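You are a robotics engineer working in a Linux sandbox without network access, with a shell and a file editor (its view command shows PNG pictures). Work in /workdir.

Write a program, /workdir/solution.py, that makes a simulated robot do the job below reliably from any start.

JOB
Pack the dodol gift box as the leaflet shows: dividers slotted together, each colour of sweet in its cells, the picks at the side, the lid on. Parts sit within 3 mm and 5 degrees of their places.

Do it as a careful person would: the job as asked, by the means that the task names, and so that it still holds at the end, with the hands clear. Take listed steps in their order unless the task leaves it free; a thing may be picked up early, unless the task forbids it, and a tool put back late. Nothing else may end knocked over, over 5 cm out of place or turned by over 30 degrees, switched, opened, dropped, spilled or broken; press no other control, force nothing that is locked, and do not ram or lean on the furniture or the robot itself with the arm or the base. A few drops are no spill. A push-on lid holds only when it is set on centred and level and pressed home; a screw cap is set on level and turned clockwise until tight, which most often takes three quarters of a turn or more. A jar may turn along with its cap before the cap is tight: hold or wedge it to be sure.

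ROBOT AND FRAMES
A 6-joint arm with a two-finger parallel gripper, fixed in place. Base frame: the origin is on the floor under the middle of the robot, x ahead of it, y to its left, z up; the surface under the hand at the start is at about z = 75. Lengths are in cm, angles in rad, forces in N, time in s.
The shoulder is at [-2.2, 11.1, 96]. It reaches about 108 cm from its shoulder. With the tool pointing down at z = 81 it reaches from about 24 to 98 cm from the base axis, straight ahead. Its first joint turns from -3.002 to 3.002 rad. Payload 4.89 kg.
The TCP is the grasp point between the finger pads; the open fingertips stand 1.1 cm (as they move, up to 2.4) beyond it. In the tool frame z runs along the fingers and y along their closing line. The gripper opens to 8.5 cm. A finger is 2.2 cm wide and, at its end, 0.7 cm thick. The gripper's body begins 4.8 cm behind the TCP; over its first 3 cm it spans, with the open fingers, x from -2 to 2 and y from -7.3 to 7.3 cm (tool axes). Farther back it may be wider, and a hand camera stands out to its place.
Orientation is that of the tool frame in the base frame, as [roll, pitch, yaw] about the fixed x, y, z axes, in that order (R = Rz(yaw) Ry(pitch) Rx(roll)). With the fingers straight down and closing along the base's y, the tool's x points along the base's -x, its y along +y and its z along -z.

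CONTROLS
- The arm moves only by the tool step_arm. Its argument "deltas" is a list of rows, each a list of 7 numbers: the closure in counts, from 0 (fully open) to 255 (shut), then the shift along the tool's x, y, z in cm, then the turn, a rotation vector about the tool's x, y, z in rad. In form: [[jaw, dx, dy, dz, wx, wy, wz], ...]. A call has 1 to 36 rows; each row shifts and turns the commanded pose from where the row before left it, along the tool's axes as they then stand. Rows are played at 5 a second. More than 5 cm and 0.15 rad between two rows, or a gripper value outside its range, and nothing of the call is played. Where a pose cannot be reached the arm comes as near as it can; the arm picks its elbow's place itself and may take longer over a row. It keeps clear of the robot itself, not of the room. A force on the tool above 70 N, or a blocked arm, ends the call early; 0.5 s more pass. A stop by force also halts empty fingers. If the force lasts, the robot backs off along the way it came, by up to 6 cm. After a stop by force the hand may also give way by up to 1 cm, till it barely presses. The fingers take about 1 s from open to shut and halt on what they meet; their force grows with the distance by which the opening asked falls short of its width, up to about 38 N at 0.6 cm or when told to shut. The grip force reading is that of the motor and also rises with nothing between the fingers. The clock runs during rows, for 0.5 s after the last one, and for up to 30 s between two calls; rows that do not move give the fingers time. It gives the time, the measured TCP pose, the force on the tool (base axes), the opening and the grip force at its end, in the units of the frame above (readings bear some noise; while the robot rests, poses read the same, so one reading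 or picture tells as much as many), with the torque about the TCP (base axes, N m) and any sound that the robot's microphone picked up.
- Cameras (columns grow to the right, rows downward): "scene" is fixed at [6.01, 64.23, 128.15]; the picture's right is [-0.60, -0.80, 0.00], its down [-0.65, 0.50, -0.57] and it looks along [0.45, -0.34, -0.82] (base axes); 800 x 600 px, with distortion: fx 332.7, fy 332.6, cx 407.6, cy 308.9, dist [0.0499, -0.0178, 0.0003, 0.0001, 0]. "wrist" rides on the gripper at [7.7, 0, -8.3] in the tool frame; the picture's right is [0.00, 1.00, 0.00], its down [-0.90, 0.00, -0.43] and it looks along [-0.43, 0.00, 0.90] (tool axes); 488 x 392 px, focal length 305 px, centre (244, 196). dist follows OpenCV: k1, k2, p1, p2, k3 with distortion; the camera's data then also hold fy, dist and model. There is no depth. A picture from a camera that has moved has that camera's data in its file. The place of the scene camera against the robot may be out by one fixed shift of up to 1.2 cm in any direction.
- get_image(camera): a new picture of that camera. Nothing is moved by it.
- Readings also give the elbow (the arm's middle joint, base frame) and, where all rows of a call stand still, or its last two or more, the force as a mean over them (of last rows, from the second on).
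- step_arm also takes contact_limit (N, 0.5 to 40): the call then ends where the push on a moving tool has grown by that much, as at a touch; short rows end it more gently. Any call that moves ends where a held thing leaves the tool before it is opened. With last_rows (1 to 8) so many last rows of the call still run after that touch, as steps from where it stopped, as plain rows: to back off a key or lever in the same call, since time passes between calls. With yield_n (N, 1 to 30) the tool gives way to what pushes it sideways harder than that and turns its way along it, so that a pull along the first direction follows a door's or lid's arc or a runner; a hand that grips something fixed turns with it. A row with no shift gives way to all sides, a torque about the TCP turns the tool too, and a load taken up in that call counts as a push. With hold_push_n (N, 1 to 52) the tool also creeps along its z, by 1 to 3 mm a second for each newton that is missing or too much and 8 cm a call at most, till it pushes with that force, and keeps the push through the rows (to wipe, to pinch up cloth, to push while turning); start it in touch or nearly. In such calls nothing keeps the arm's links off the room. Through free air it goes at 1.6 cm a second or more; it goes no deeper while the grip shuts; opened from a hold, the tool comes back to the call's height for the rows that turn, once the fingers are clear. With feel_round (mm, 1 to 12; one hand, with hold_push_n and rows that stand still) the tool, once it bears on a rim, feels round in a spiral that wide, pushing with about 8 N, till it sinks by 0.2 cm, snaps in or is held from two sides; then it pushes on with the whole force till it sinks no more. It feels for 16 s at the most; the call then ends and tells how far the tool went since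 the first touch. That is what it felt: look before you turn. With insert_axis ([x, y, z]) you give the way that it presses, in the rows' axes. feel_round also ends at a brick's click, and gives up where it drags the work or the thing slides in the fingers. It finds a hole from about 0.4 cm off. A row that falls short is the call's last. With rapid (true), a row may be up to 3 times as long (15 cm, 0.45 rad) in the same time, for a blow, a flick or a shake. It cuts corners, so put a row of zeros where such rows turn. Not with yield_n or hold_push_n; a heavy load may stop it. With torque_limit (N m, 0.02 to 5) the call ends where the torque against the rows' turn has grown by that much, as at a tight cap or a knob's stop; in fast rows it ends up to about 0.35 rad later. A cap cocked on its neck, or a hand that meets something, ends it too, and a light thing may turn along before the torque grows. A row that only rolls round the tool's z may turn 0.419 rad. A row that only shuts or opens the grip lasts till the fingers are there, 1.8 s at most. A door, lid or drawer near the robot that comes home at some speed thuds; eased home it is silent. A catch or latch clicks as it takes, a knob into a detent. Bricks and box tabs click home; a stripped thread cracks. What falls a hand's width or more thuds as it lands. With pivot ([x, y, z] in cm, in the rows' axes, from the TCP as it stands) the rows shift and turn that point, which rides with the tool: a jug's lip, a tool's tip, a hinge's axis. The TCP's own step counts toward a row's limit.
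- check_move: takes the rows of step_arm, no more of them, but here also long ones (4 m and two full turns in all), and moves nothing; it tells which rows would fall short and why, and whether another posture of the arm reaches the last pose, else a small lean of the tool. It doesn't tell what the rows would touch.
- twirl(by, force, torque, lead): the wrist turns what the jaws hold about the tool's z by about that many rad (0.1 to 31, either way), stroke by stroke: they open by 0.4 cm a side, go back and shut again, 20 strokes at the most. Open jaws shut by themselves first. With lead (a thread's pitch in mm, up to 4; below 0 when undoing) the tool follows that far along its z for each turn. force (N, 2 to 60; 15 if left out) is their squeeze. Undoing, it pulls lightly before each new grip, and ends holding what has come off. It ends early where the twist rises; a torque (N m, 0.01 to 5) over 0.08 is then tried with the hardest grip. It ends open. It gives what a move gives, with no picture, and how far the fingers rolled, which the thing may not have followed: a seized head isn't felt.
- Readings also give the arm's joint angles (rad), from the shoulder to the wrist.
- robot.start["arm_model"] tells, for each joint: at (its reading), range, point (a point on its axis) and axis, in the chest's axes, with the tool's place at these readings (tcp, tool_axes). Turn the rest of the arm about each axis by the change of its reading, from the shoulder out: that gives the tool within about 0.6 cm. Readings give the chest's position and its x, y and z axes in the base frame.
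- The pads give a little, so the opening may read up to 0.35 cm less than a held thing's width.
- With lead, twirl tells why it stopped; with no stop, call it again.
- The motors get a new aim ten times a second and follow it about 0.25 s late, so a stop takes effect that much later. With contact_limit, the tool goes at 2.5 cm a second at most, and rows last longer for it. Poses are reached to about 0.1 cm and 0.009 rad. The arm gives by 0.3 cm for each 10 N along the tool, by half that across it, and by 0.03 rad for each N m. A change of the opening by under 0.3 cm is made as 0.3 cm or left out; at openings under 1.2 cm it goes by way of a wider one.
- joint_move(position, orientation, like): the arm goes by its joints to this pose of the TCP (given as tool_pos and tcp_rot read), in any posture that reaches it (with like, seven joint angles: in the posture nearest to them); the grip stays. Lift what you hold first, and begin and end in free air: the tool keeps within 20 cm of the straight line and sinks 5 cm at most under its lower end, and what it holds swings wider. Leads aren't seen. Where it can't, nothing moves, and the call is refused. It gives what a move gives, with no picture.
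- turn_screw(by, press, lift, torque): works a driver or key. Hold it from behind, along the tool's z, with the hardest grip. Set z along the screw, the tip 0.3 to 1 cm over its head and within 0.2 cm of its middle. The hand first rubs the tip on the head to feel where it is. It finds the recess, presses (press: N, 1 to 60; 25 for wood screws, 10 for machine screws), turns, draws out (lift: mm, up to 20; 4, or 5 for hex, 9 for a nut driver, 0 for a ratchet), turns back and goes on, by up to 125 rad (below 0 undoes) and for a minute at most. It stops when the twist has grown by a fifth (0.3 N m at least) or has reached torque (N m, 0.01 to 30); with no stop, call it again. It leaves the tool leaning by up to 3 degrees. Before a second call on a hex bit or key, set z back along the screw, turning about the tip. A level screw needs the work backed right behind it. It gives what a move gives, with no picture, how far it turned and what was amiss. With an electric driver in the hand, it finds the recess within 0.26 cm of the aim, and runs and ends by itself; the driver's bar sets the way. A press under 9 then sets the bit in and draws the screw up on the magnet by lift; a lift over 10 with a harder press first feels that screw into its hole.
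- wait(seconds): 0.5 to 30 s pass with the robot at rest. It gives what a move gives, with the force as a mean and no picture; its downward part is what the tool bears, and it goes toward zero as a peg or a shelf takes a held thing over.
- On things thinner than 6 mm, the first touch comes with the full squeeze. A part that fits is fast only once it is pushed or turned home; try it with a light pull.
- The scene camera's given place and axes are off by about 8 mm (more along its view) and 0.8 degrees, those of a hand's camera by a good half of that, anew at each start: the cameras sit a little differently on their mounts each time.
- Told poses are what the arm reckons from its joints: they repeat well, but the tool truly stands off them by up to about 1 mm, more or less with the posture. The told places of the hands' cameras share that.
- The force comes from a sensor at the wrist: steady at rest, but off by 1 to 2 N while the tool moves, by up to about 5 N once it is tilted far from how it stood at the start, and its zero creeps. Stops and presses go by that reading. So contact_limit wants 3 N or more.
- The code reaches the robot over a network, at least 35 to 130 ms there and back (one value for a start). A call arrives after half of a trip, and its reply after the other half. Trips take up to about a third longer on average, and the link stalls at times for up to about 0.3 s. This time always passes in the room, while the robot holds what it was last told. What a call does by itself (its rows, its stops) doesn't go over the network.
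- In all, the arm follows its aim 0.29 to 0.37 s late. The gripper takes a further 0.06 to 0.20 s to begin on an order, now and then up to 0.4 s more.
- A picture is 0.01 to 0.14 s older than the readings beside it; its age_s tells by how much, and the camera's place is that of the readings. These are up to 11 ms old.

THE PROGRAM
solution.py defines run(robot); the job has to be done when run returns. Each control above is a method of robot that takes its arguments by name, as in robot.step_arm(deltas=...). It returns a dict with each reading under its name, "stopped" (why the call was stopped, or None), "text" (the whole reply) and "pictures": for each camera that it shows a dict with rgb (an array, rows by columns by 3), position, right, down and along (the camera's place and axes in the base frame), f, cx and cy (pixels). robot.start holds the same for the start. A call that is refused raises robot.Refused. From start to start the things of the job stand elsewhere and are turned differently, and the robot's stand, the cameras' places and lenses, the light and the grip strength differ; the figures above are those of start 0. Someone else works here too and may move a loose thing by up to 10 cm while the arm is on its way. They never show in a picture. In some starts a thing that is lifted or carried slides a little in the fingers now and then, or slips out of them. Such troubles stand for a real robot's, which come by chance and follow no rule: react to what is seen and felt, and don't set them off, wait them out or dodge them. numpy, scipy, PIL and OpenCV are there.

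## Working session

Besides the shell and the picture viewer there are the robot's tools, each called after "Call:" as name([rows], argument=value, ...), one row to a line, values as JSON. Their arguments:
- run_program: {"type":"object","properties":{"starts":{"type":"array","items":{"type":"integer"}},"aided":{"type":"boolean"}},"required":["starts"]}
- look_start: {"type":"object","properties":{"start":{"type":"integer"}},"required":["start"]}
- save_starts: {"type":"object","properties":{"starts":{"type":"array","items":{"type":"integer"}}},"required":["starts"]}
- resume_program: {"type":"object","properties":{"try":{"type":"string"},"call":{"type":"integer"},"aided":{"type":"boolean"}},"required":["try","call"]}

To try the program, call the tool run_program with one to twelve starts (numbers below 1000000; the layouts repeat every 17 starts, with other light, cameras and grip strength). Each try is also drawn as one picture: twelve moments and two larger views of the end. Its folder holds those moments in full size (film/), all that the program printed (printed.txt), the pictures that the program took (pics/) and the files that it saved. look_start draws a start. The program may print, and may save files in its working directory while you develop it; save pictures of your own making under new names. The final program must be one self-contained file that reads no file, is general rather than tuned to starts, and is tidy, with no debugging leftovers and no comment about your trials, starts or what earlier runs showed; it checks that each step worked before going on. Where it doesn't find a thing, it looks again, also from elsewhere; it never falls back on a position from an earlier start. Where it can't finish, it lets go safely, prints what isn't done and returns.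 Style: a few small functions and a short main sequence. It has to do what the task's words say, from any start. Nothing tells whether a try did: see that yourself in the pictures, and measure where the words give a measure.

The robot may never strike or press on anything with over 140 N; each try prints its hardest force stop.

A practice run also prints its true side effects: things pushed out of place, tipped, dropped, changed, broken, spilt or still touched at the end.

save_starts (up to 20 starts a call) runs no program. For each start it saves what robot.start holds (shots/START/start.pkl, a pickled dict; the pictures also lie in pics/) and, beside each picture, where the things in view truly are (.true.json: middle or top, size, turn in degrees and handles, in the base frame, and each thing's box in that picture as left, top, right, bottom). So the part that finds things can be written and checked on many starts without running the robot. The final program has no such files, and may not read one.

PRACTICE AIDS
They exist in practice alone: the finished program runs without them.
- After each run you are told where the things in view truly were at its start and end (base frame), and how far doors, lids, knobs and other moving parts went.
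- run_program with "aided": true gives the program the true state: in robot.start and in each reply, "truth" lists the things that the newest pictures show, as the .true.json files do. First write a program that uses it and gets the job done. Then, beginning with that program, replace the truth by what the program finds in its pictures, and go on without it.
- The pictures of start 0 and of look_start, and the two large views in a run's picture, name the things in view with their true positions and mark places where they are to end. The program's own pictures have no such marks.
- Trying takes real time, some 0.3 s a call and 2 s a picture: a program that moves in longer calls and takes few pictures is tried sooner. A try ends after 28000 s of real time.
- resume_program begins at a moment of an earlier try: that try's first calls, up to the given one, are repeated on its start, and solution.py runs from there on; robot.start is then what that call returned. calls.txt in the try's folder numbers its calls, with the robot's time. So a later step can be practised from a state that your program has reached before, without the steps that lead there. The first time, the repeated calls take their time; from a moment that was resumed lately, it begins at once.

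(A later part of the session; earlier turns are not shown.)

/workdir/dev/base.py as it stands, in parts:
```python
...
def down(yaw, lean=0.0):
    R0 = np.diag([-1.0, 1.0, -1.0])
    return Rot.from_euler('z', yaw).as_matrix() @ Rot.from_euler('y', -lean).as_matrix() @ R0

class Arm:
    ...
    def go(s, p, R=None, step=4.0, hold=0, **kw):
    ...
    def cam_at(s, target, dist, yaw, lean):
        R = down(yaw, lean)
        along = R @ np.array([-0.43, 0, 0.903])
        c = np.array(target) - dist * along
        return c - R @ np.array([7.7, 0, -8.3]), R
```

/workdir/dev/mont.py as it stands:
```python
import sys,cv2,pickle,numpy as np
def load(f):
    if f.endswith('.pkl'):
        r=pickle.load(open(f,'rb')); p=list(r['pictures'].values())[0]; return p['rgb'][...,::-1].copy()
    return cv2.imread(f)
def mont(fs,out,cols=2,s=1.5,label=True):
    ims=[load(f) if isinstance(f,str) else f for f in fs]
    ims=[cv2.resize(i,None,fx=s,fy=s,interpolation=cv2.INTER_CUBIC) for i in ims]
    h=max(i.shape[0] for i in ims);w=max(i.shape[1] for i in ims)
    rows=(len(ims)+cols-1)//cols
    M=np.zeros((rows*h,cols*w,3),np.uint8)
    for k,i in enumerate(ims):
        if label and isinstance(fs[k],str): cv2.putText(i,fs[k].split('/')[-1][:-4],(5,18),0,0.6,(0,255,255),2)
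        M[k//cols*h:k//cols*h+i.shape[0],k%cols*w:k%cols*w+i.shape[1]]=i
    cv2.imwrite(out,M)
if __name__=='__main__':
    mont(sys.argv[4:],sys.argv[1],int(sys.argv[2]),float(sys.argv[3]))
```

View /workdir/v.png

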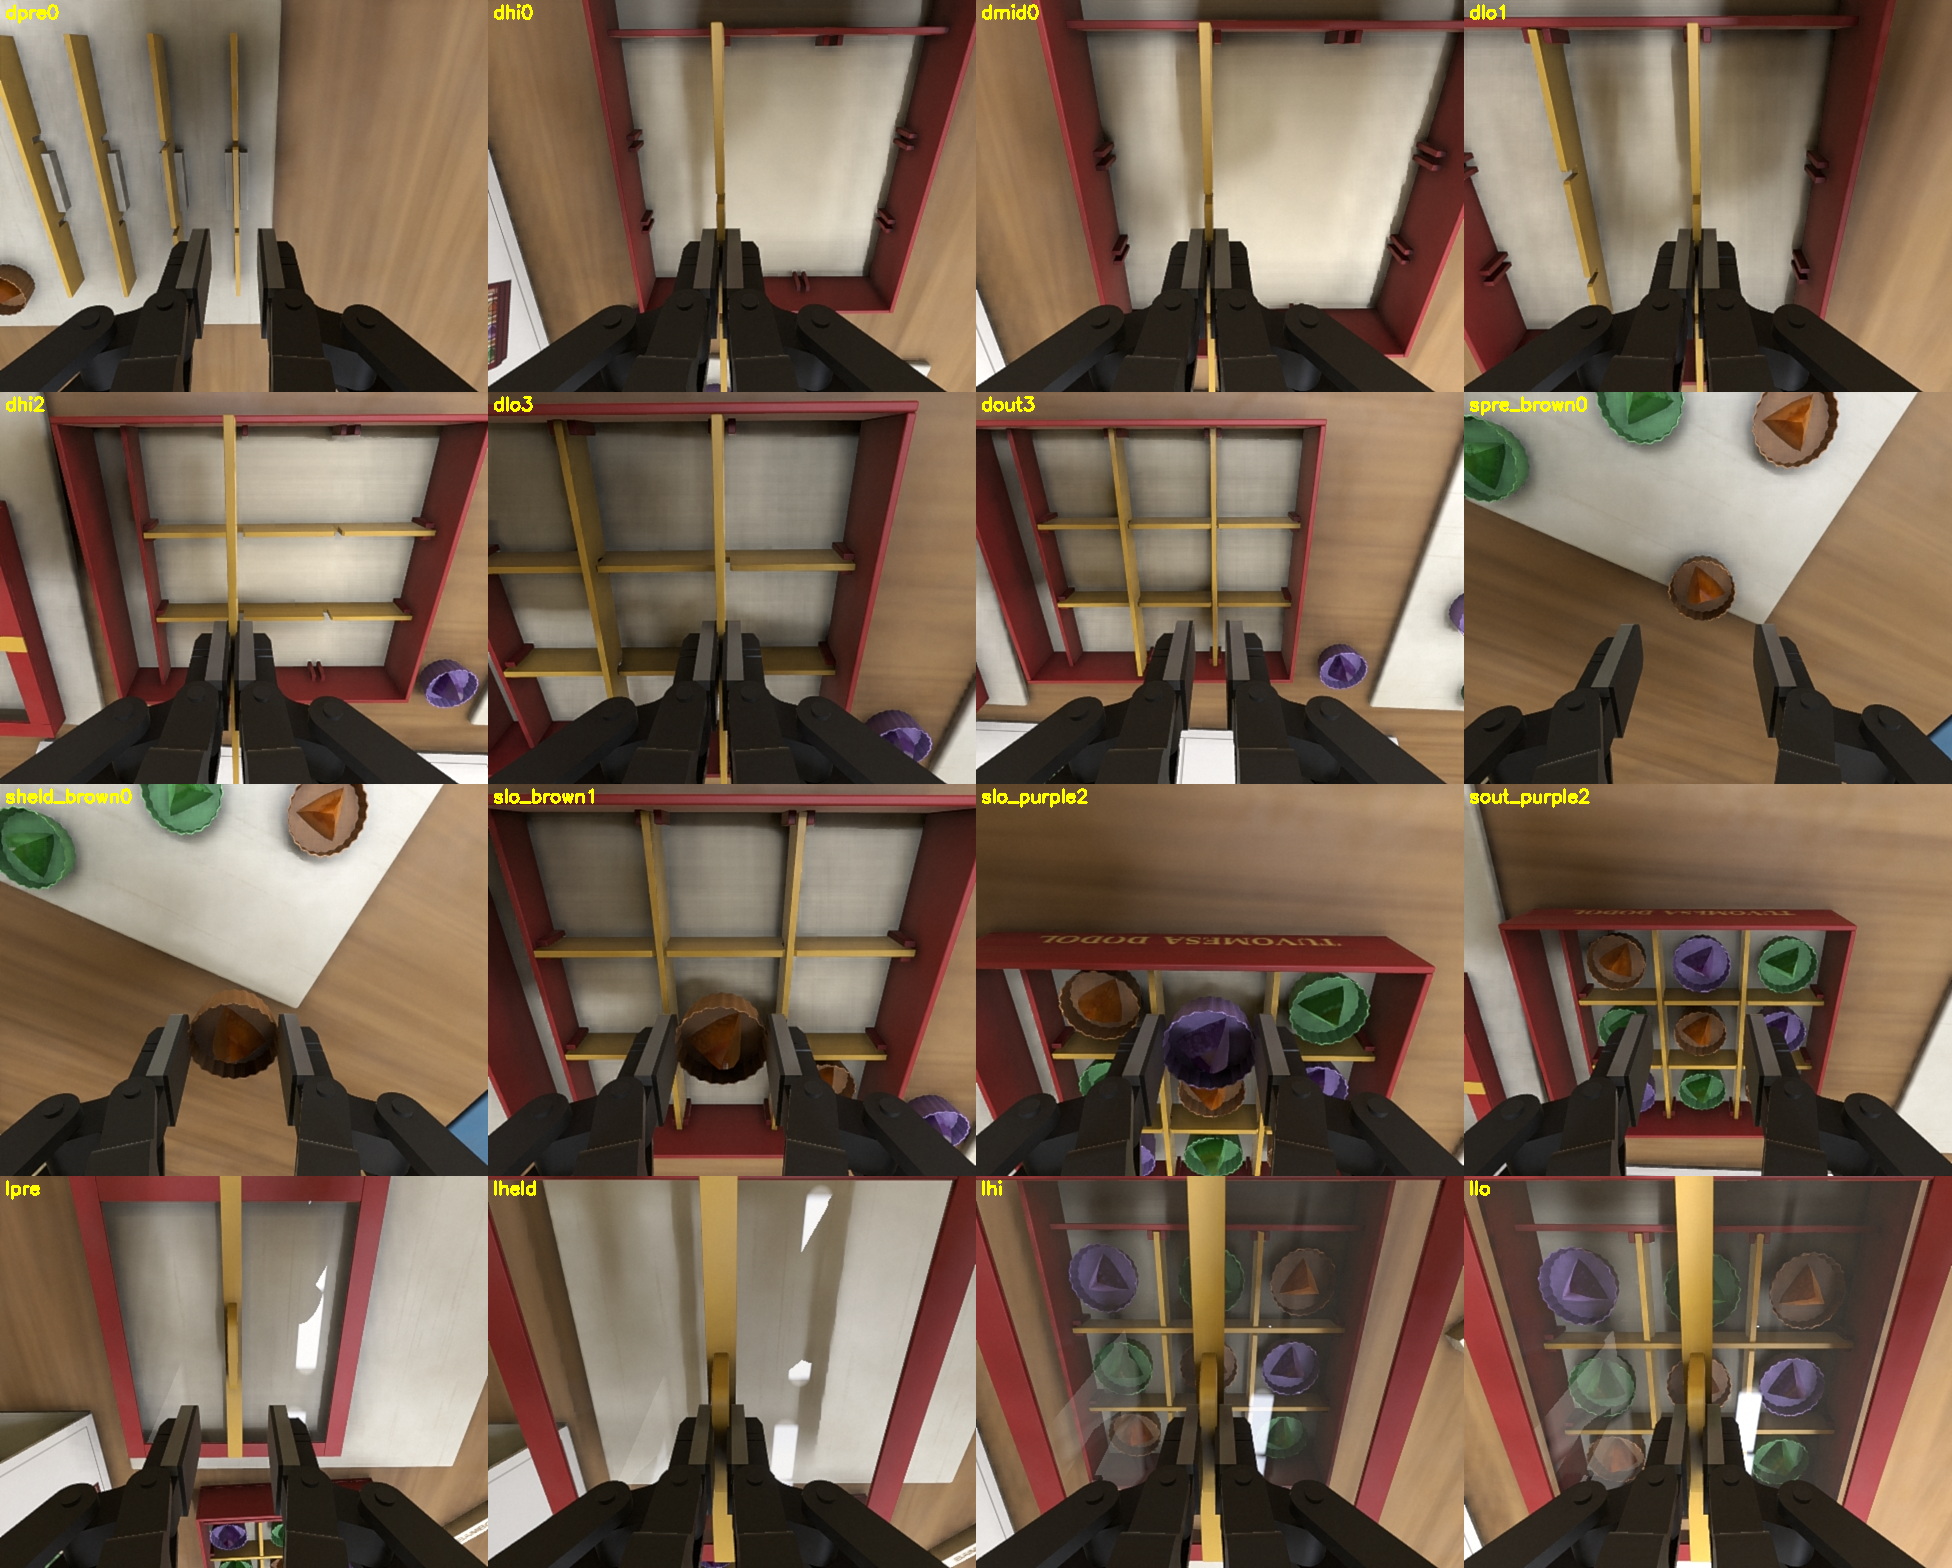

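```bash
cd /workdir; python3 dev/mont.py v.png 2 2 runs/003_start0/leaf_all.pkl runs/003_start0/leaf_80.5_0.pkl runs/003_start0/leaf_88_12.pkl runs/003_start0/leaf_80.5_12.pkl; cat runs/003_start0/solution.py | tail -40; cat runs/007_start0/printed.txt | cut -c1-220 | tail -50
```

```text
    def pic(s, name, cam='wrist'):
        rep = s.r.get_image(camera=cam)
        pickle.dump(rep, open(f'{name}.pkl', 'wb'))
        return rep
    def cam_at(s, target, dist, yaw, lean):
        R = down(yaw, lean)
        along = R @ np.array([-0.43, 0, 0.903])
        c = np.array(target) - dist * along
        return c - R @ np.array([7.7, 0, -8.3]), R
def run(robot):
    a = Arm(robot)
    print(robot.start['truth'])
    T = robot.start['truth']
    T = T['things'] if isinstance(T, dict) else T
    box = [t for t in T if 'gift' in t['name']][0]['centre']
    lid = [t for t in T if 'lid' in t['name']][0]['centre']
    pk = [t for t in T if 'packet' in t['name']][0]['centre']
    dv = [t['centre'] for t in T if 'divider' in t['name']]
    a.go([45, 12, 104], down(0))
    print(a.rep['text']); print(a.rep.keys())
    lx = 81
    a.go(*a.cam_at([lx+7.5, 12, 88], 42, 0, 0.6)); r=a.pic('leaf_all'); print(r['text'], r.keys())
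    for z,x in ((95,lx+11.3),(88,lx+7.4),(80.5,lx+3.1)):
        for y in (24,12,0):
            a.go(*a.cam_at([x, y, z], 22, 0, 0.6)); a.pic(f'leaf_{z}_{y}')
    a.go([55, 12, 104], down(0))
    a.go(*a.cam_at(box, 28, 0, -0.444)); a.pic('box_top')
    a.go(*a.cam_at(box, 24, 0, 0)); a.pic('box_obl')
    a.go(*a.cam_at(box, 24, 1.57, 0)); a.pic('box_obl2')
    a.go(*a.cam_at(lid, 28, 0, -0.444)); a.pic('lid_top')
    a.go(*a.cam_at(lid, 24, 0, 0.4)); a.pic('lid_obl')
    a.go(*a.cam_at(pk, 20, 0, 0)); a.pic('pk')
    a.go([50,20,100], down(0))
    a.go(*a.cam_at(np.mean(dv,0), 22, 0, 0.3)); a.pic('div')
    a.go(*a.cam_at(np.mean(dv,0), 22, 0, -0.444)); a.pic('div_top')
    a.go(*a.cam_at([64,35.2,77], 19, 0, 0.5)); a.pic('sweet')
    a.go(*a.cam_at([64,35.2,77], 19, 0, -0.444)); a.pic('sweet_top')
    a.go([50,20,100], down(0))
    for j in (50,100,150,200,225,240,255):
        a.grip(j); a.pic(f'jaw{j}')
settle 0 [ 0.039  0.03  -0.03 ] [ 1.5  2.1 -2.9] [ 0.17  0.07 -0.01]
go [61.73  6.52 79.17] -> [61.59  6.44 79.2 ] rot err [ 0.0015  0.0021 -0.0029] F [0.3, -0.5, 0.1] gap 3.78 12.7 None t 260.8
grip 139 3.84 0.1 [0.2, -0.6, -0.2] [61.59  6.44 79.17]
green 1 0 tip 0.8 [61.56  6.44 75.  ] [61.5, 6.5, 76.9] 3.6500000000000057 0 box [61.4, 10.9, 77.0] -87.0
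grip 152 3.78 13.6 [0.3, -0.5, -0.3] [ 39.22 -18.39  77.92]
settle 0 [ 0.013 -0.014 -0.03 ] [-2.4 -2.7 -6.3] [ 0.17  0.07 -0.01]
go [55.36 17.59 79.17] -> [55.21 17.51 79.12] rot err [-0.0024 -0.0027 -0.0063] F [0.7, 0.2, -0.9] gap 3.78 13.2 None t 276.9
grip 139 3.87 0.1 [0.2, 0.0, -0.2] [55.22 17.52 79.17]
green -1 -1 tip 0.6 [55.19 17.52 75.  ] [55.4, 17.7, 76.9] -3.3500000000000227 0 box [61.1, 11.0, 77.0] -87.0
grip 152 3.81 15.7 [0.3, 0.3, 0.6] [70.06 26.16 78.35]
settle 0 [0.026 0.005 0.02 ] [-1.7  1.9 -2.9] [ 0.17  0.07 -0.01]
go [67.44  6.85 79.17] -> [67.29  6.76 79.19] rot err [-0.0017  0.0019 -0.0029] F [0.2, -0.1, -0.9] gap 3.81 15.7 None t 291.4
grip 139 3.87 0.1 [0.5, 0.2, -0.9] [67.29  6.76 79.16]
purple 1 1 tip 1.1 [67.27  6.78 75.  ] [67.5, 6.7, 76.9] -0.3499999999999943 0 box [61.1, 10.9, 77.0] -87.0
grip 152 3.81 16.8 [-0.3, -0.8, 1.7] [63.88 35.01 78.84]
settle 0 [-0.038  0.011  0.08 ] [-2.1  1.5 -6.7] [ 0.17  0.07 -0.01]
go [61.06 17.93 79.17] -> [60.93 17.86 79.1 ] rot err [-0.002  -0.0007 -0.0067] F [0.1, -0.2, 1.6] gap 3.81 16.9 None t 308.7
grip 139 3.87 0.2 [1.3, -0.2, 1.0] [60.9  17.86 79.08]
purple -1 0 tip 0.8 [60.89 17.85 75.  ] [60.9, 17.9, 76.9] -0.3499999999999943 0 box [61.2, 10.9, 77.0] -87.0
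grip 152 3.78 16.8 [0.5, -0.1, 0.2] [ 46.23 -28.5   78.66]
settle 0 [ 0.034 -0.032  0.07 ] [-1.7  1.9 -0.9] [ 0.17  0.07 -0.01]
go [55.69 11.89 79.17] -> [55.47 11.78 79.1 ] rot err [-0.0017  0.0019 -0.0009] F [0.6, 0.4, -0.6] gap 3.78 16.5 None t 327.4
grip 139 3.87 0.0 [0.6, -0.2, -0.1] [55.47 11.78 79.09]
purple 0 -1 tip 0.6 [55.52 11.81 75.  ] [55.7, 11.8, 76.9] -2.3500000000000227 0 box [61.2, 10.8, 77.0] -87.0
grip 220 1.15 0.0 [0.0, 0.0, -1.2] [37.04 -1.91 78.94]
settle 2 [ 0.003 -0.03   0.03 ] [7.2 7.4 1.1] [0.23 0.   0.06]
grip 195 1.95 0.0 [0.6, -0.1, -0.6] [61.8   2.31 81.49]
[61.80108203  2.33965294 75.        ] [{'name': 'bamboo pick packet', 'centre': [40.0, 4.9, 75.8], 'size': [13.0, 1.6, 1.6], 'yaw': -131.0, 'tilt': 0, 'foot_top_z': [75.0, 76.6]}]
grip 255 0.61 36.3 [0.7, 0.3, -0.4] [ 66.46 -15.03  80.66]
settle 0 [-0.043  0.048 -0.13 ] [-0.4  7.6  1.3] [0.23 0.   0.06]
go [61.53 10.9  81.38] -> [61.27 10.93 82.27] rot err [0.0029 0.0018 0.0003] F [1.0, -0.2, -0.3] gap 0.61 36.4 stopped in row 18: the force on the tool changed by as much as was asked; the commanded pose now lies on the 
lid bottom 2.2499999999999964
go [61.53 10.9  81.27] -> [61.28 10.93 82.26] rot err [0.0029 0.0018 0.0003] F [-0.3, -0.1, 3.3] gap 0.61 35.8 stopped in row 8: the force on the tool changed by as much as was asked; the commanded pose now lies on the r
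lid bottom 2.2400000000000055 time: 361.3
tool_pos: [61.28, 10.93, 82.26]
tcp_rot: [3.14, 0.003, -1.512]
force: [-0.3, -0.1, 3.3]
wrist_torque: [0.13, 0.16, -0.01]
finger_gap: 0.61
grasp_force: 35.8
joint angles: [-0.047, 0.426, 0.0, 1.95, 2.374, 1.567, -1.677]
elbow: [23.59, -0.1, 134.68]
joints allow a turn about the tool's z of: [4.712, -1.222]
chest position: [-0.0, 0.0, 96.01]
chest axes: [[1.0, 0.0, 0.0], [0.0, 1.0, 0.0], [0.0, 0.0, 1.0]]
stops so far: 1, the hardest at 70 N
stopped in row 8: the force on the tool changed by as much as was asked; the commanded pose now lies on the row's line, as far along as the tool got
grip 170 2.82 0.1 [0.5, -0.2, -0.4] [61.28 10.92 82.16]
go [61.3 10.9 93. ] -> [61.01 10.84 92.95] rot err [0.003  0.0008 0.0003] F [0.6, 0.2, -1.0] gap 2.82 0.1 None t 364.1
[{'name': 'window lid', 'centre': [61.3, 10.9, 79.5], 'size': [20.7, 18.2, 4.3], 'yaw': -87.0, 'tilt': 0, 'foot_top_z': [77.4, 81.7]}]
```

View /workdir/v.png

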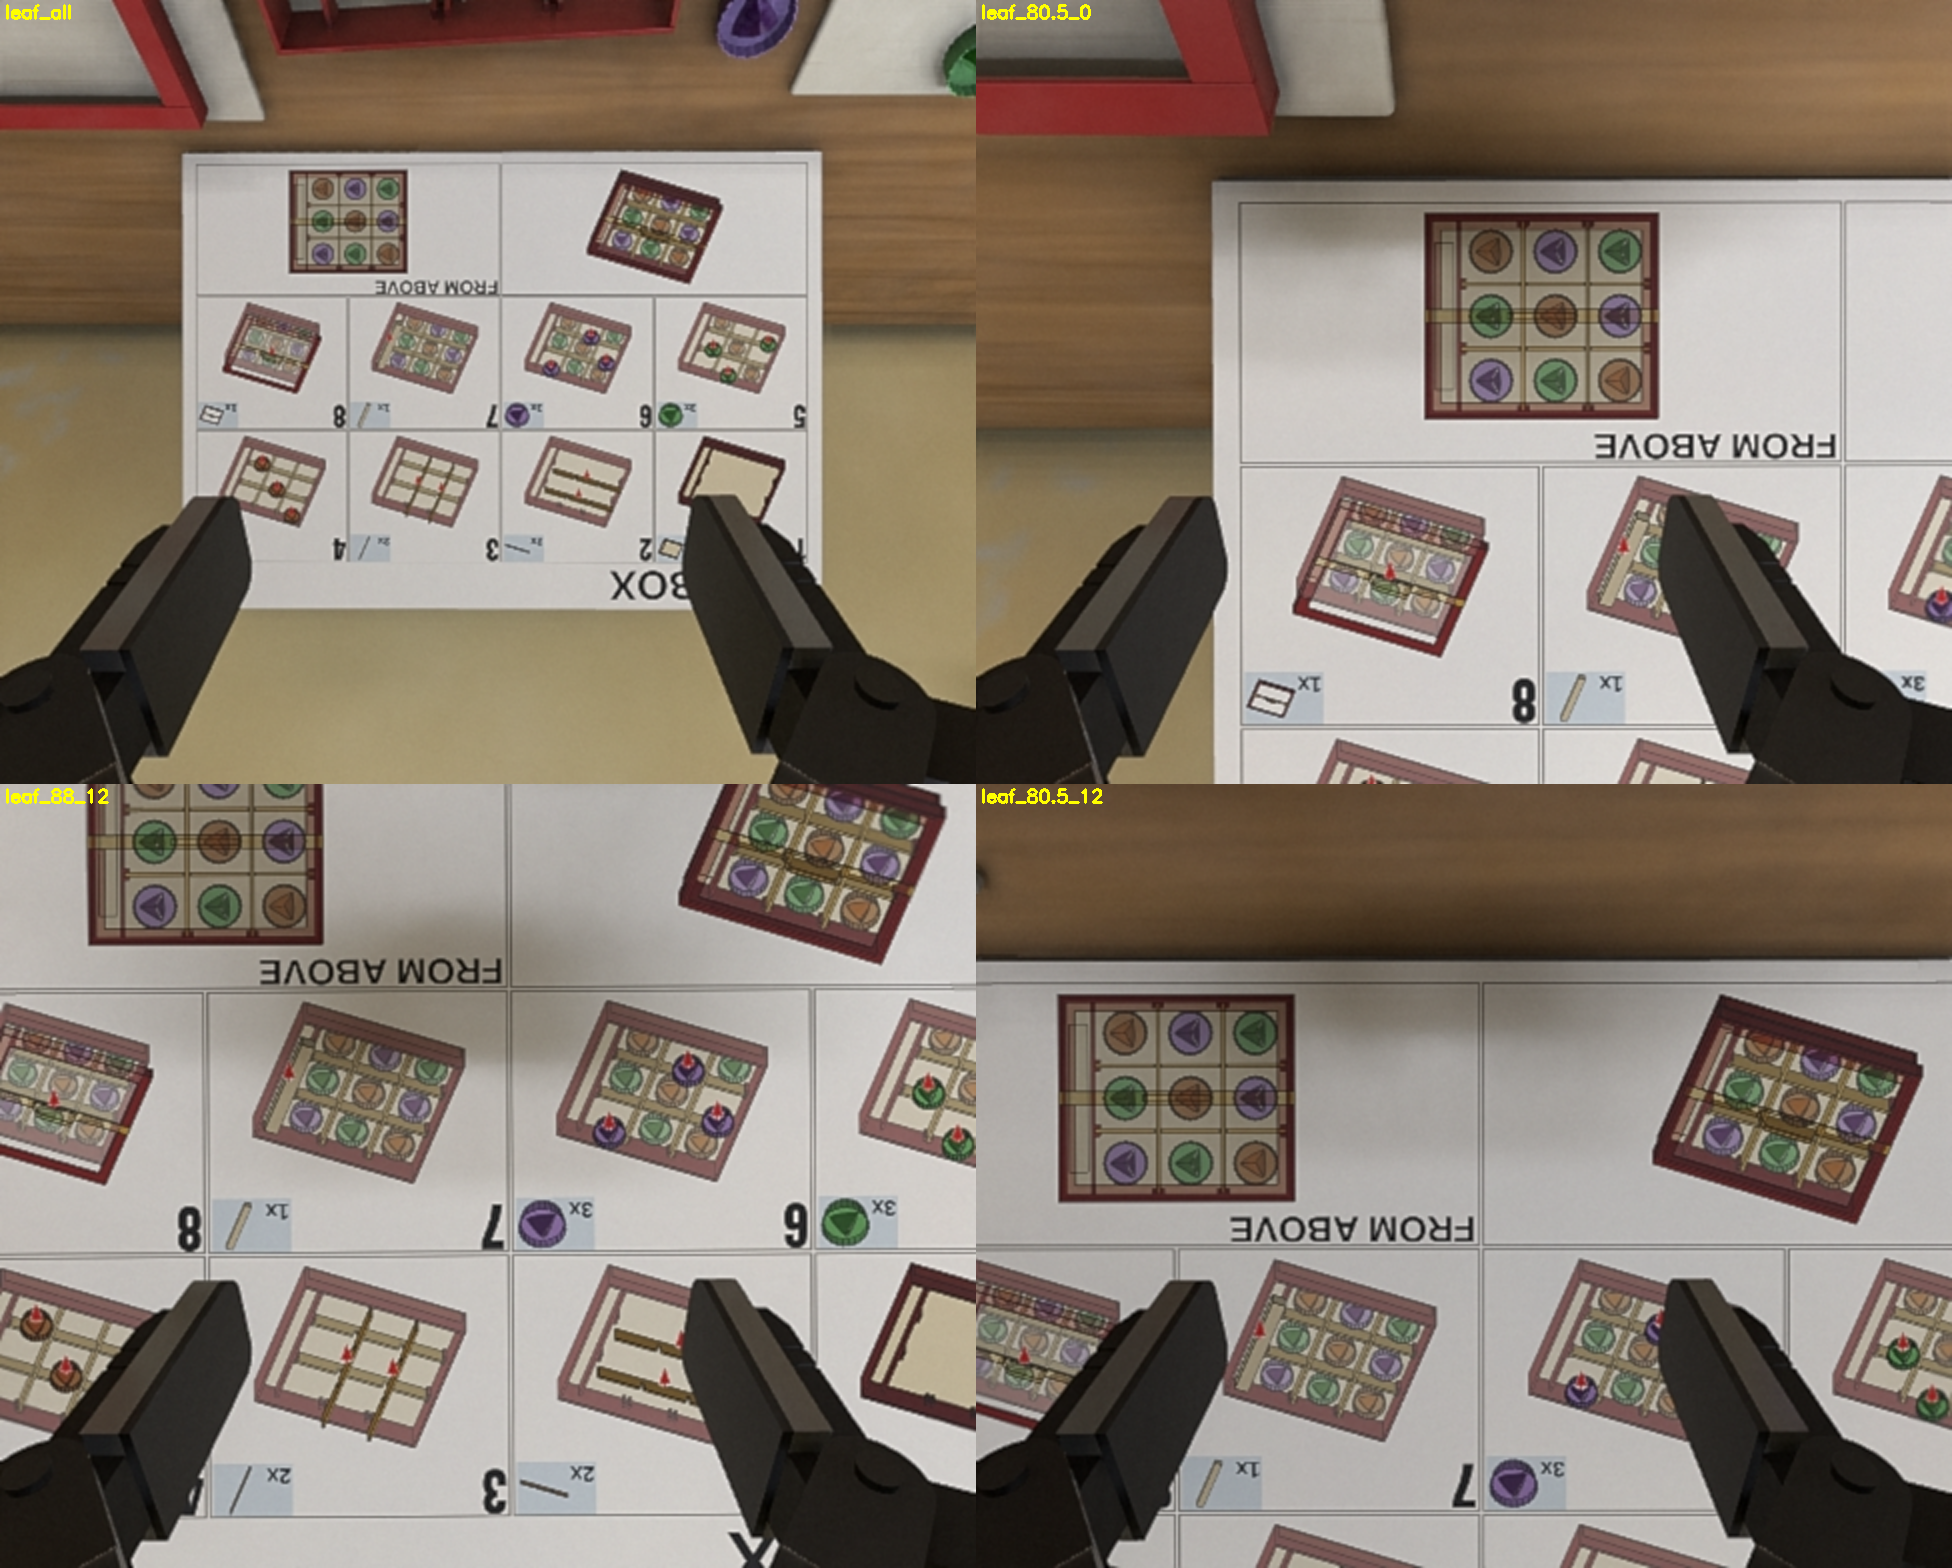

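```bash
cd /workdir; cat > dev/x6.py <<'EOF'
Z=np.array([0,0,1.])
def reach_lean(p):
    r=np.hypot(p[0]-6,p[1]); return float(np.clip((r-86)/30,0,0.55))
def run(robot):
    a=Arm(robot); a.quiet=True
    T={}
    def pic(n):
        r=a.pic(n); 
        r['arm']=a.rep; r['arm'].pop('pictures',None); pickle.dump(r,open(n+'.pkl','wb'))
        if a.rep['stopped'] or np.linalg.norm(a.p-a.cp)>0.6: print(n,'stopped',a.rep['stopped'],a.p,a.cp)
        for t in r['truth']:
            if not any(q['name']==t['name'] and np.linalg.norm(np.subtract(q['centre'],t['centre']))<1 for q in T.values()): T[len(T)]=t
    a.go([max(a.p[0],36),a.p[1],112],down(0))
    for k,(x,y,l) in enumerate(((42,52,0),(42,18,0),(42,-14,0),(62,-14,0.15),(62,18,0.15),(60,50,0.2))):
        a.go([x,y,112],down(0,l),step=4.9); pic(f'survey{k}')
    things=list(T.values()); print(len(things))
    box=np.array([t for t in things if 'gift' in t['name']][0]['centre'])
    a.go(*a.cam_at([box[0]+26,box[1],86],42,0,0.6)); pic('leaf')
    a.go([box[0]-5,box[1],100],down(0))
    for k,(yaw,h,d) in enumerate(((0,19,0),(-1.4,17,1),(1.4,17,1),(0.5,24,3))):
        R=down(yaw); a.go([*(box[:2]+R[:2,0]*(0-d)),75+h],R); pic(f'cal{k}')
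    dv=np.array([t['centre'] for t in things if 'divider' in t['name']]); c=dv.mean(0)
    a.go([c[0]-5,c[1],92],down(0)); pic('dside')
    for k in (0,3):
        d=dv[np.argsort(dv[:,0])[k]]; a.go([d[0],d[1],86.5],down(np.pi/2)); pic(f'dtop{k}')
    a.go([c[0],c[1],92],down(0.5))
    sw=sorted([t for t in things if 'sweet' in t['name']],key=lambda t:-t['centre'][1])
    a.jaw=100
    for k,t in enumerate(sw):
        p=np.array([*t['centre'][:2],76.5]); az=np.arctan2(p[1],p[0]-6); l=reach_lean(p)
        R=down(az,l); a.go(p-9*R[:,2],R); pic(f'sw{k}a')
        if l==0:
            R=down(az+0.5); a.go(p-9*R[:,2]-4.5*R[:,0],R); pic(f'sw{k}b')
    t=[t for t in things if 'packet' in t['name']][0]; p=np.array([*t['centre'][:2],75]); y=(np.radians(t['yaw'])+np.pi/2)%np.pi-np.pi/2
    a.go(p+12*Z,down(y)); pic('pka'); y=(y+np.pi)%np.pi-np.pi/2; a.go(p+12*Z,down(y)); pic('pkb')
    t=[t for t in things if 'lid' in t['name']][0]; p=np.array([*t['centre'][:2],75]); y=(np.radians(t['yaw'])+np.pi/2)%np.pi-np.pi/2
    a.jaw=0; a.go(p+20*Z,down(0)); pic('lida'); a.go(p+16*Z,down(y)); pic('lidb')
EOF
cat dev/base.py dev/x6.py > solution.py
```

```text
(no output)
```

Call:
run_program(starts=[1,4,5,8], aided=true)

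```text
start 1: the program ran to its end; ended at 86 s after 73 calls; force stops 0; side effects: none; picture: runs/008_start1/film.png
truly, at the start (base frame, cm): red gift box middle [60.8, 13.2, 77.0], turned -173.0 degrees; slotted card divider middle [47.5, 44.2, 76.8], turned -91.0 degrees; slotted card divider middle [51.5, 44.1, 76.8], turned -91.0 degrees; slotted card divider middle [55.5, 44.0, 76.8], turned -91.0 degrees; slotted card divider middle [59.5, 43.9, 76.8], turned -91.0 degrees; brown soursop sweet middle [74.3, 54.4, 77.3], turned 58.0 degrees; brown soursop sweet middle [67.0, 58.6, 76.9], turned -64.0 degrees; brown soursop sweet middle [53.1, -5.5, 77.3], turned -112.0 degrees; green pandan sweet middle [71.5, 41.7, 77.3], turned -29.0 degrees; green pandan sweet middle [64.3, 48.2, 77.3], turned 123.0 degrees; green pandan sweet middle [43.7, -17.1, 77.3], turned -172.0 degrees; purple yam sweet middle [73.5, 33.3, 77.3], turned -130.0 degrees; purple yam sweet middle [64.7, 35.3, 77.3], turned 144.0 degrees; purple yam sweet middle [46.8, -28.8, 77.1], turned -113.0 degrees; bamboo pick packet middle [42.9, -4.9, 76.2], turned 97.0 degrees; window lid middle [64.4, -17.7, 77.9], turned -101.0 degrees
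truly, at the end (base frame, cm): red gift box middle [60.8, 13.2, 77.0], turned -173.0 degrees; slotted card divider middle [47.5, 44.2, 76.8], turned -91.0 degrees; slotted card divider middle [51.5, 44.1, 76.8], turned -91.0 degrees; slotted card divider middle [55.5, 44.0, 76.8], turned -91.0 degrees; slotted card divider middle [59.5, 43.9, 76.8], turned -91.0 degrees; brown soursop sweet middle [74.3, 54.4, 77.3], turned 58.0 degrees; brown soursop sweet middle [67.0, 58.6, 76.9], turned -64.0 degrees; brown soursop sweet middle [53.1, -5.5, 77.3], turned -112.0 degrees; green pandan sweet middle [71.5, 41.7, 77.3], turned -29.0 degrees; green pandan sweet middle [64.3, 48.2, 77.3], turned 123.0 degrees; green pandan sweet middle [43.7, -17.1, 77.3], turned -172.0 degrees; purple yam sweet middle [73.5, 33.3, 77.3], turned -130.0 degrees; purple yam sweet middle [64.7, 35.3, 77.3], turned 144.0 degrees; purple yam sweet middle [46.8, -28.8, 77.1], turned -113.0 degrees; bamboo pick packet middle [42.9, -4.9, 76.2], turned 97.0 degrees; window lid middle [64.4, -17.7, 77.9], turned -101.0 degrees
16

start 4: the program ran to its end; ended at 75 s after 65 calls; force stops 0; side effects: none; picture: runs/008_start4/film.png
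truly, at the start (base frame, cm): red gift box middle [72.7, 26.4, 77.0], turned 27.0 degrees; slotted card divider middle [56.5, 58.7, 76.8], turned -90.0 degrees; slotted card divider middle [60.5, 58.7, 76.8], turned -90.0 degrees; slotted card divider middle [64.5, 58.7, 76.8], turned -90.0 degrees; slotted card divider middle [68.5, 58.7, 76.8], turned -90.0 degrees; brown soursop sweet middle [82.1, 66.1, 77.3], turned 89.0 degrees; brown soursop sweet middle [73.8, 71.7, 77.3], turned 97.0 degrees; brown soursop sweet middle [59.6, 8.8, 77.3], turned -102.0 degrees; green pandan sweet middle [82.4, 57.2, 77.3], turned -87.0 degrees; green pandan sweet middle [74.0, 58.7, 77.3], turned 98.0 degrees; green pandan sweet middle [60.4, -2.6, 77.3], turned -118.0 degrees; purple yam sweet middle [84.0, 46.4, 77.3], turned -111.0 degrees; purple yam sweet middle [73.5, 42.8, 76.5], turned 9.0 degrees; purple yam sweet middle [53.4, -15.7, 77.1], turned -114.0 degrees; bamboo pick packet middle [51.3, -2.4, 76.3], turned 121.0 degrees; window lid middle [78.5, -10.1, 77.8], turned 159.0 degrees
truly, at the end (base frame, cm): red gift box middle [72.7, 26.4, 77.0], turned 27.0 degrees; slotted card divider middle [56.5, 58.7, 76.8], turned -90.0 degrees; slotted card divider middle [60.5, 58.7, 76.8], turned -90.0 degrees; slotted card divider middle [64.5, 58.7, 76.8], turned -90.0 degrees; slotted card divider middle [68.5, 58.7, 76.8], turned -90.0 degrees; brown soursop sweet middle [82.1, 66.1, 77.3], turned 89.0 degrees; brown soursop sweet middle [73.8, 71.7, 77.3], turned 97.0 degrees; brown soursop sweet middle [59.6, 8.8, 77.3], turned -102.0 degrees; green pandan sweet middle [82.4, 57.2, 77.3], turned -87.0 degrees; green pandan sweet middle [74.0, 58.7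, 77.3], turned 98.0 degrees; green pandan sweet middle [60.4, -2.6, 77.3], turned -118.0 degrees; purple yam sweet middle [84.0, 46.4, 77.3], turned -111.0 degrees; purple yam sweet middle [73.5, 42.8, 76.5], turned 9.0 degrees; purple yam sweet middle [53.4, -15.7, 77.1], turned -114.0 degrees; bamboo pick packet middle [51.3, -2.4, 76.3], turned 121.0 degrees; window lid middle [78.5, -10.1, 77.8], turned 159.0 degrees
16

start 5: the program ran to its end; ended at 86 s after 73 calls; force stops 0; side effects: none; picture: runs/008_start5/film.png
truly, at the start (base frame, cm): red gift box middle [53.3, 20.2, 77.0], turned 117.0 degrees; slotted card divider middle [47.0, 52.4, 76.8], turned -91.0 degrees; slotted card divider middle [51.0, 52.4, 76.8], turned -91.0 degrees; slotted card divider middle [55.0, 52.3, 76.8], turned -91.0 degrees; slotted card divider middle [59.0, 52.3, 76.8], turned -91.0 degrees; brown soursop sweet middle [71.6, 60.6, 77.3], turned -91.0 degrees; brown soursop sweet middle [64.6, 60.7, 77.3], turned 50.0 degrees; brown soursop sweet middle [52.7, -0.7, 77.3], turned -163.0 degrees; green pandan sweet middle [72.4, 54.3, 77.3], turned -144.0 degrees; green pandan sweet middle [64.8, 50.8, 77.3], turned 86.0 degrees; green pandan sweet middle [51.3, -11.6, 77.3], turned -122.0 degrees; purple yam sweet middle [70.0, 23.0, 76.5], turned -25.0 degrees; purple yam sweet middle [64.2, 37.8, 77.0], turned 106.0 degrees; purple yam sweet middle [38.0, -16.6, 76.5], turned -121.0 degrees; bamboo pick packet middle [40.9, -3.8, 76.3], turned 126.0 degrees; window lid middle [65.3, -11.9, 77.9], turned -91.0 degrees
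truly, at the end (base frame, cm): red gift box middle [53.3, 20.2, 77.0], turned 117.0 degrees; slotted card divider middle [47.0, 52.4, 76.8], turned -91.0 degrees; slotted card divider middle [51.0, 52.4, 76.8], turned -91.0 degrees; slotted card divider middle [55.0, 52.3, 76.8], turned -91.0 degrees; slotted card divider middle [59.0, 52.3, 76.8], turned -91.0 degrees; brown soursop sweet middle [71.6, 60.6, 77.3], turned -91.0 degrees; brown soursop sweet middle [64.6, 60.7, 77.3], turned 50.0 degrees; brown soursop sweet middle [52.7, -0.7, 77.3], turned -163.0 degrees; green pandan sweet middle [72.4, 54.3, 77.3], turned -144.0 degrees; green pandan sweet middle [64.8, 50.8, 77.3], turned 86.0 degrees; green pandan sweet middle [51.3, -11.6, 77.3], turned -122.0 degrees; purple yam sweet middle [70.0, 23.0, 76.5], turned -25.0 degrees; purple yam sweet middle [64.2, 37.8, 77.0], turned 106.0 degrees; purple yam sweet middle [38.0, -16.6, 76.5], turned -121.0 degrees; bamboo pick packet middle [40.9, -3.8, 76.3], turned 126.0 degrees; window lid middle [65.3, -11.9, 77.9], turned -91.0 degrees
16

start 8: the program ran to its end; ended at 81 s after 71 calls; force stops 0; side effects: none; picture: runs/008_start8/film.png
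truly, at the start (base frame, cm): red gift box middle [67.4, 19.1, 77.0], turned 158.0 degrees; slotted card divider middle [51.5, 48.7, 76.8], turned -90.0 degrees; slotted card divider middle [55.5, 48.7, 76.8], turned -90.0 degrees; slotted card divider middle [59.5, 48.7, 76.8], turned -90.0 degrees; slotted card divider middle [63.5, 48.7, 76.8], turned -90.0 degrees; brown soursop sweet middle [79.2, 62.9, 77.1], turned 125.0 degrees; brown soursop sweet middle [69.1, 63.0, 77.1], turned 13.0 degrees; brown soursop sweet middle [56.1, -1.5, 77.3], turned 17.0 degrees; green pandan sweet middle [71.0, 55.1, 77.3], turned 52.0 degrees; green pandan sweet middle [69.0, 48.7, 77.3], turned 98.0 degrees; green pandan sweet middle [55.7, -15.1, 77.3], turned -6.0 degrees; purple yam sweet middle [77.6, 39.8, 77.3], turned 144.0 degrees; purple yam sweet middle [69.0, 40.2, 77.3], turned 145.0 degrees; purple yam sweet middle [48.5, -24.4, 77.0], turned 122.0 degrees; bamboo pick packet middle [43.2, -4.2, 76.3], turned 171.0 degrees; window lid middle [74.3, -16.6, 77.8], turned 94.0 degrees
truly, at the end (base frame, cm): red gift box middle [67.4, 19.1, 77.0], turned 158.0 degrees; slotted card divider middle [51.5, 48.7, 76.8], turned -90.0 degrees; slotted card divider middle [55.5, 48.7, 76.8], turned -90.0 degrees; slotted card divider middle [59.5, 48.7, 76.8], turned -90.0 degrees; slotted card divider middle [63.5, 48.7, 76.8], turned -90.0 degrees; brown soursop sweet middle [79.2, 62.9, 77.1], turned 125.0 degrees; brown soursop sweet middle [69.1, 63.0, 77.1], turned 13.0 degrees; brown soursop sweet middle [56.1, -1.5, 77.3], turned 17.0 degrees; green pandan sweet middle [71.0, 55.1, 77.3], turned 52.0 degrees; green pandan sweet middle [69.0, 48.7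, 77.3], turned 98.0 degrees; green pandan sweet middle [55.7, -15.1, 77.3], turned -6.0 degrees; purple yam sweet middle [77.6, 39.8, 77.3], turned 144.0 degrees; purple yam sweet middle [69.0, 40.2, 77.3], turned 145.0 degrees; purple yam sweet middle [48.5, -24.4, 77.0], turned 122.0 degrees; bamboo pick packet middle [43.2, -4.2, 76.3], turned 171.0 degrees; window lid middle [74.3, -16.6, 77.8], turned 94.0 degrees
16
```

```bash
cd /workdir; ls runs
```

```text
002_start4
003_start0
004_start0
005_start0
006_start0
007_start0
008_start1
008_start4
008_start5
008_start8
```

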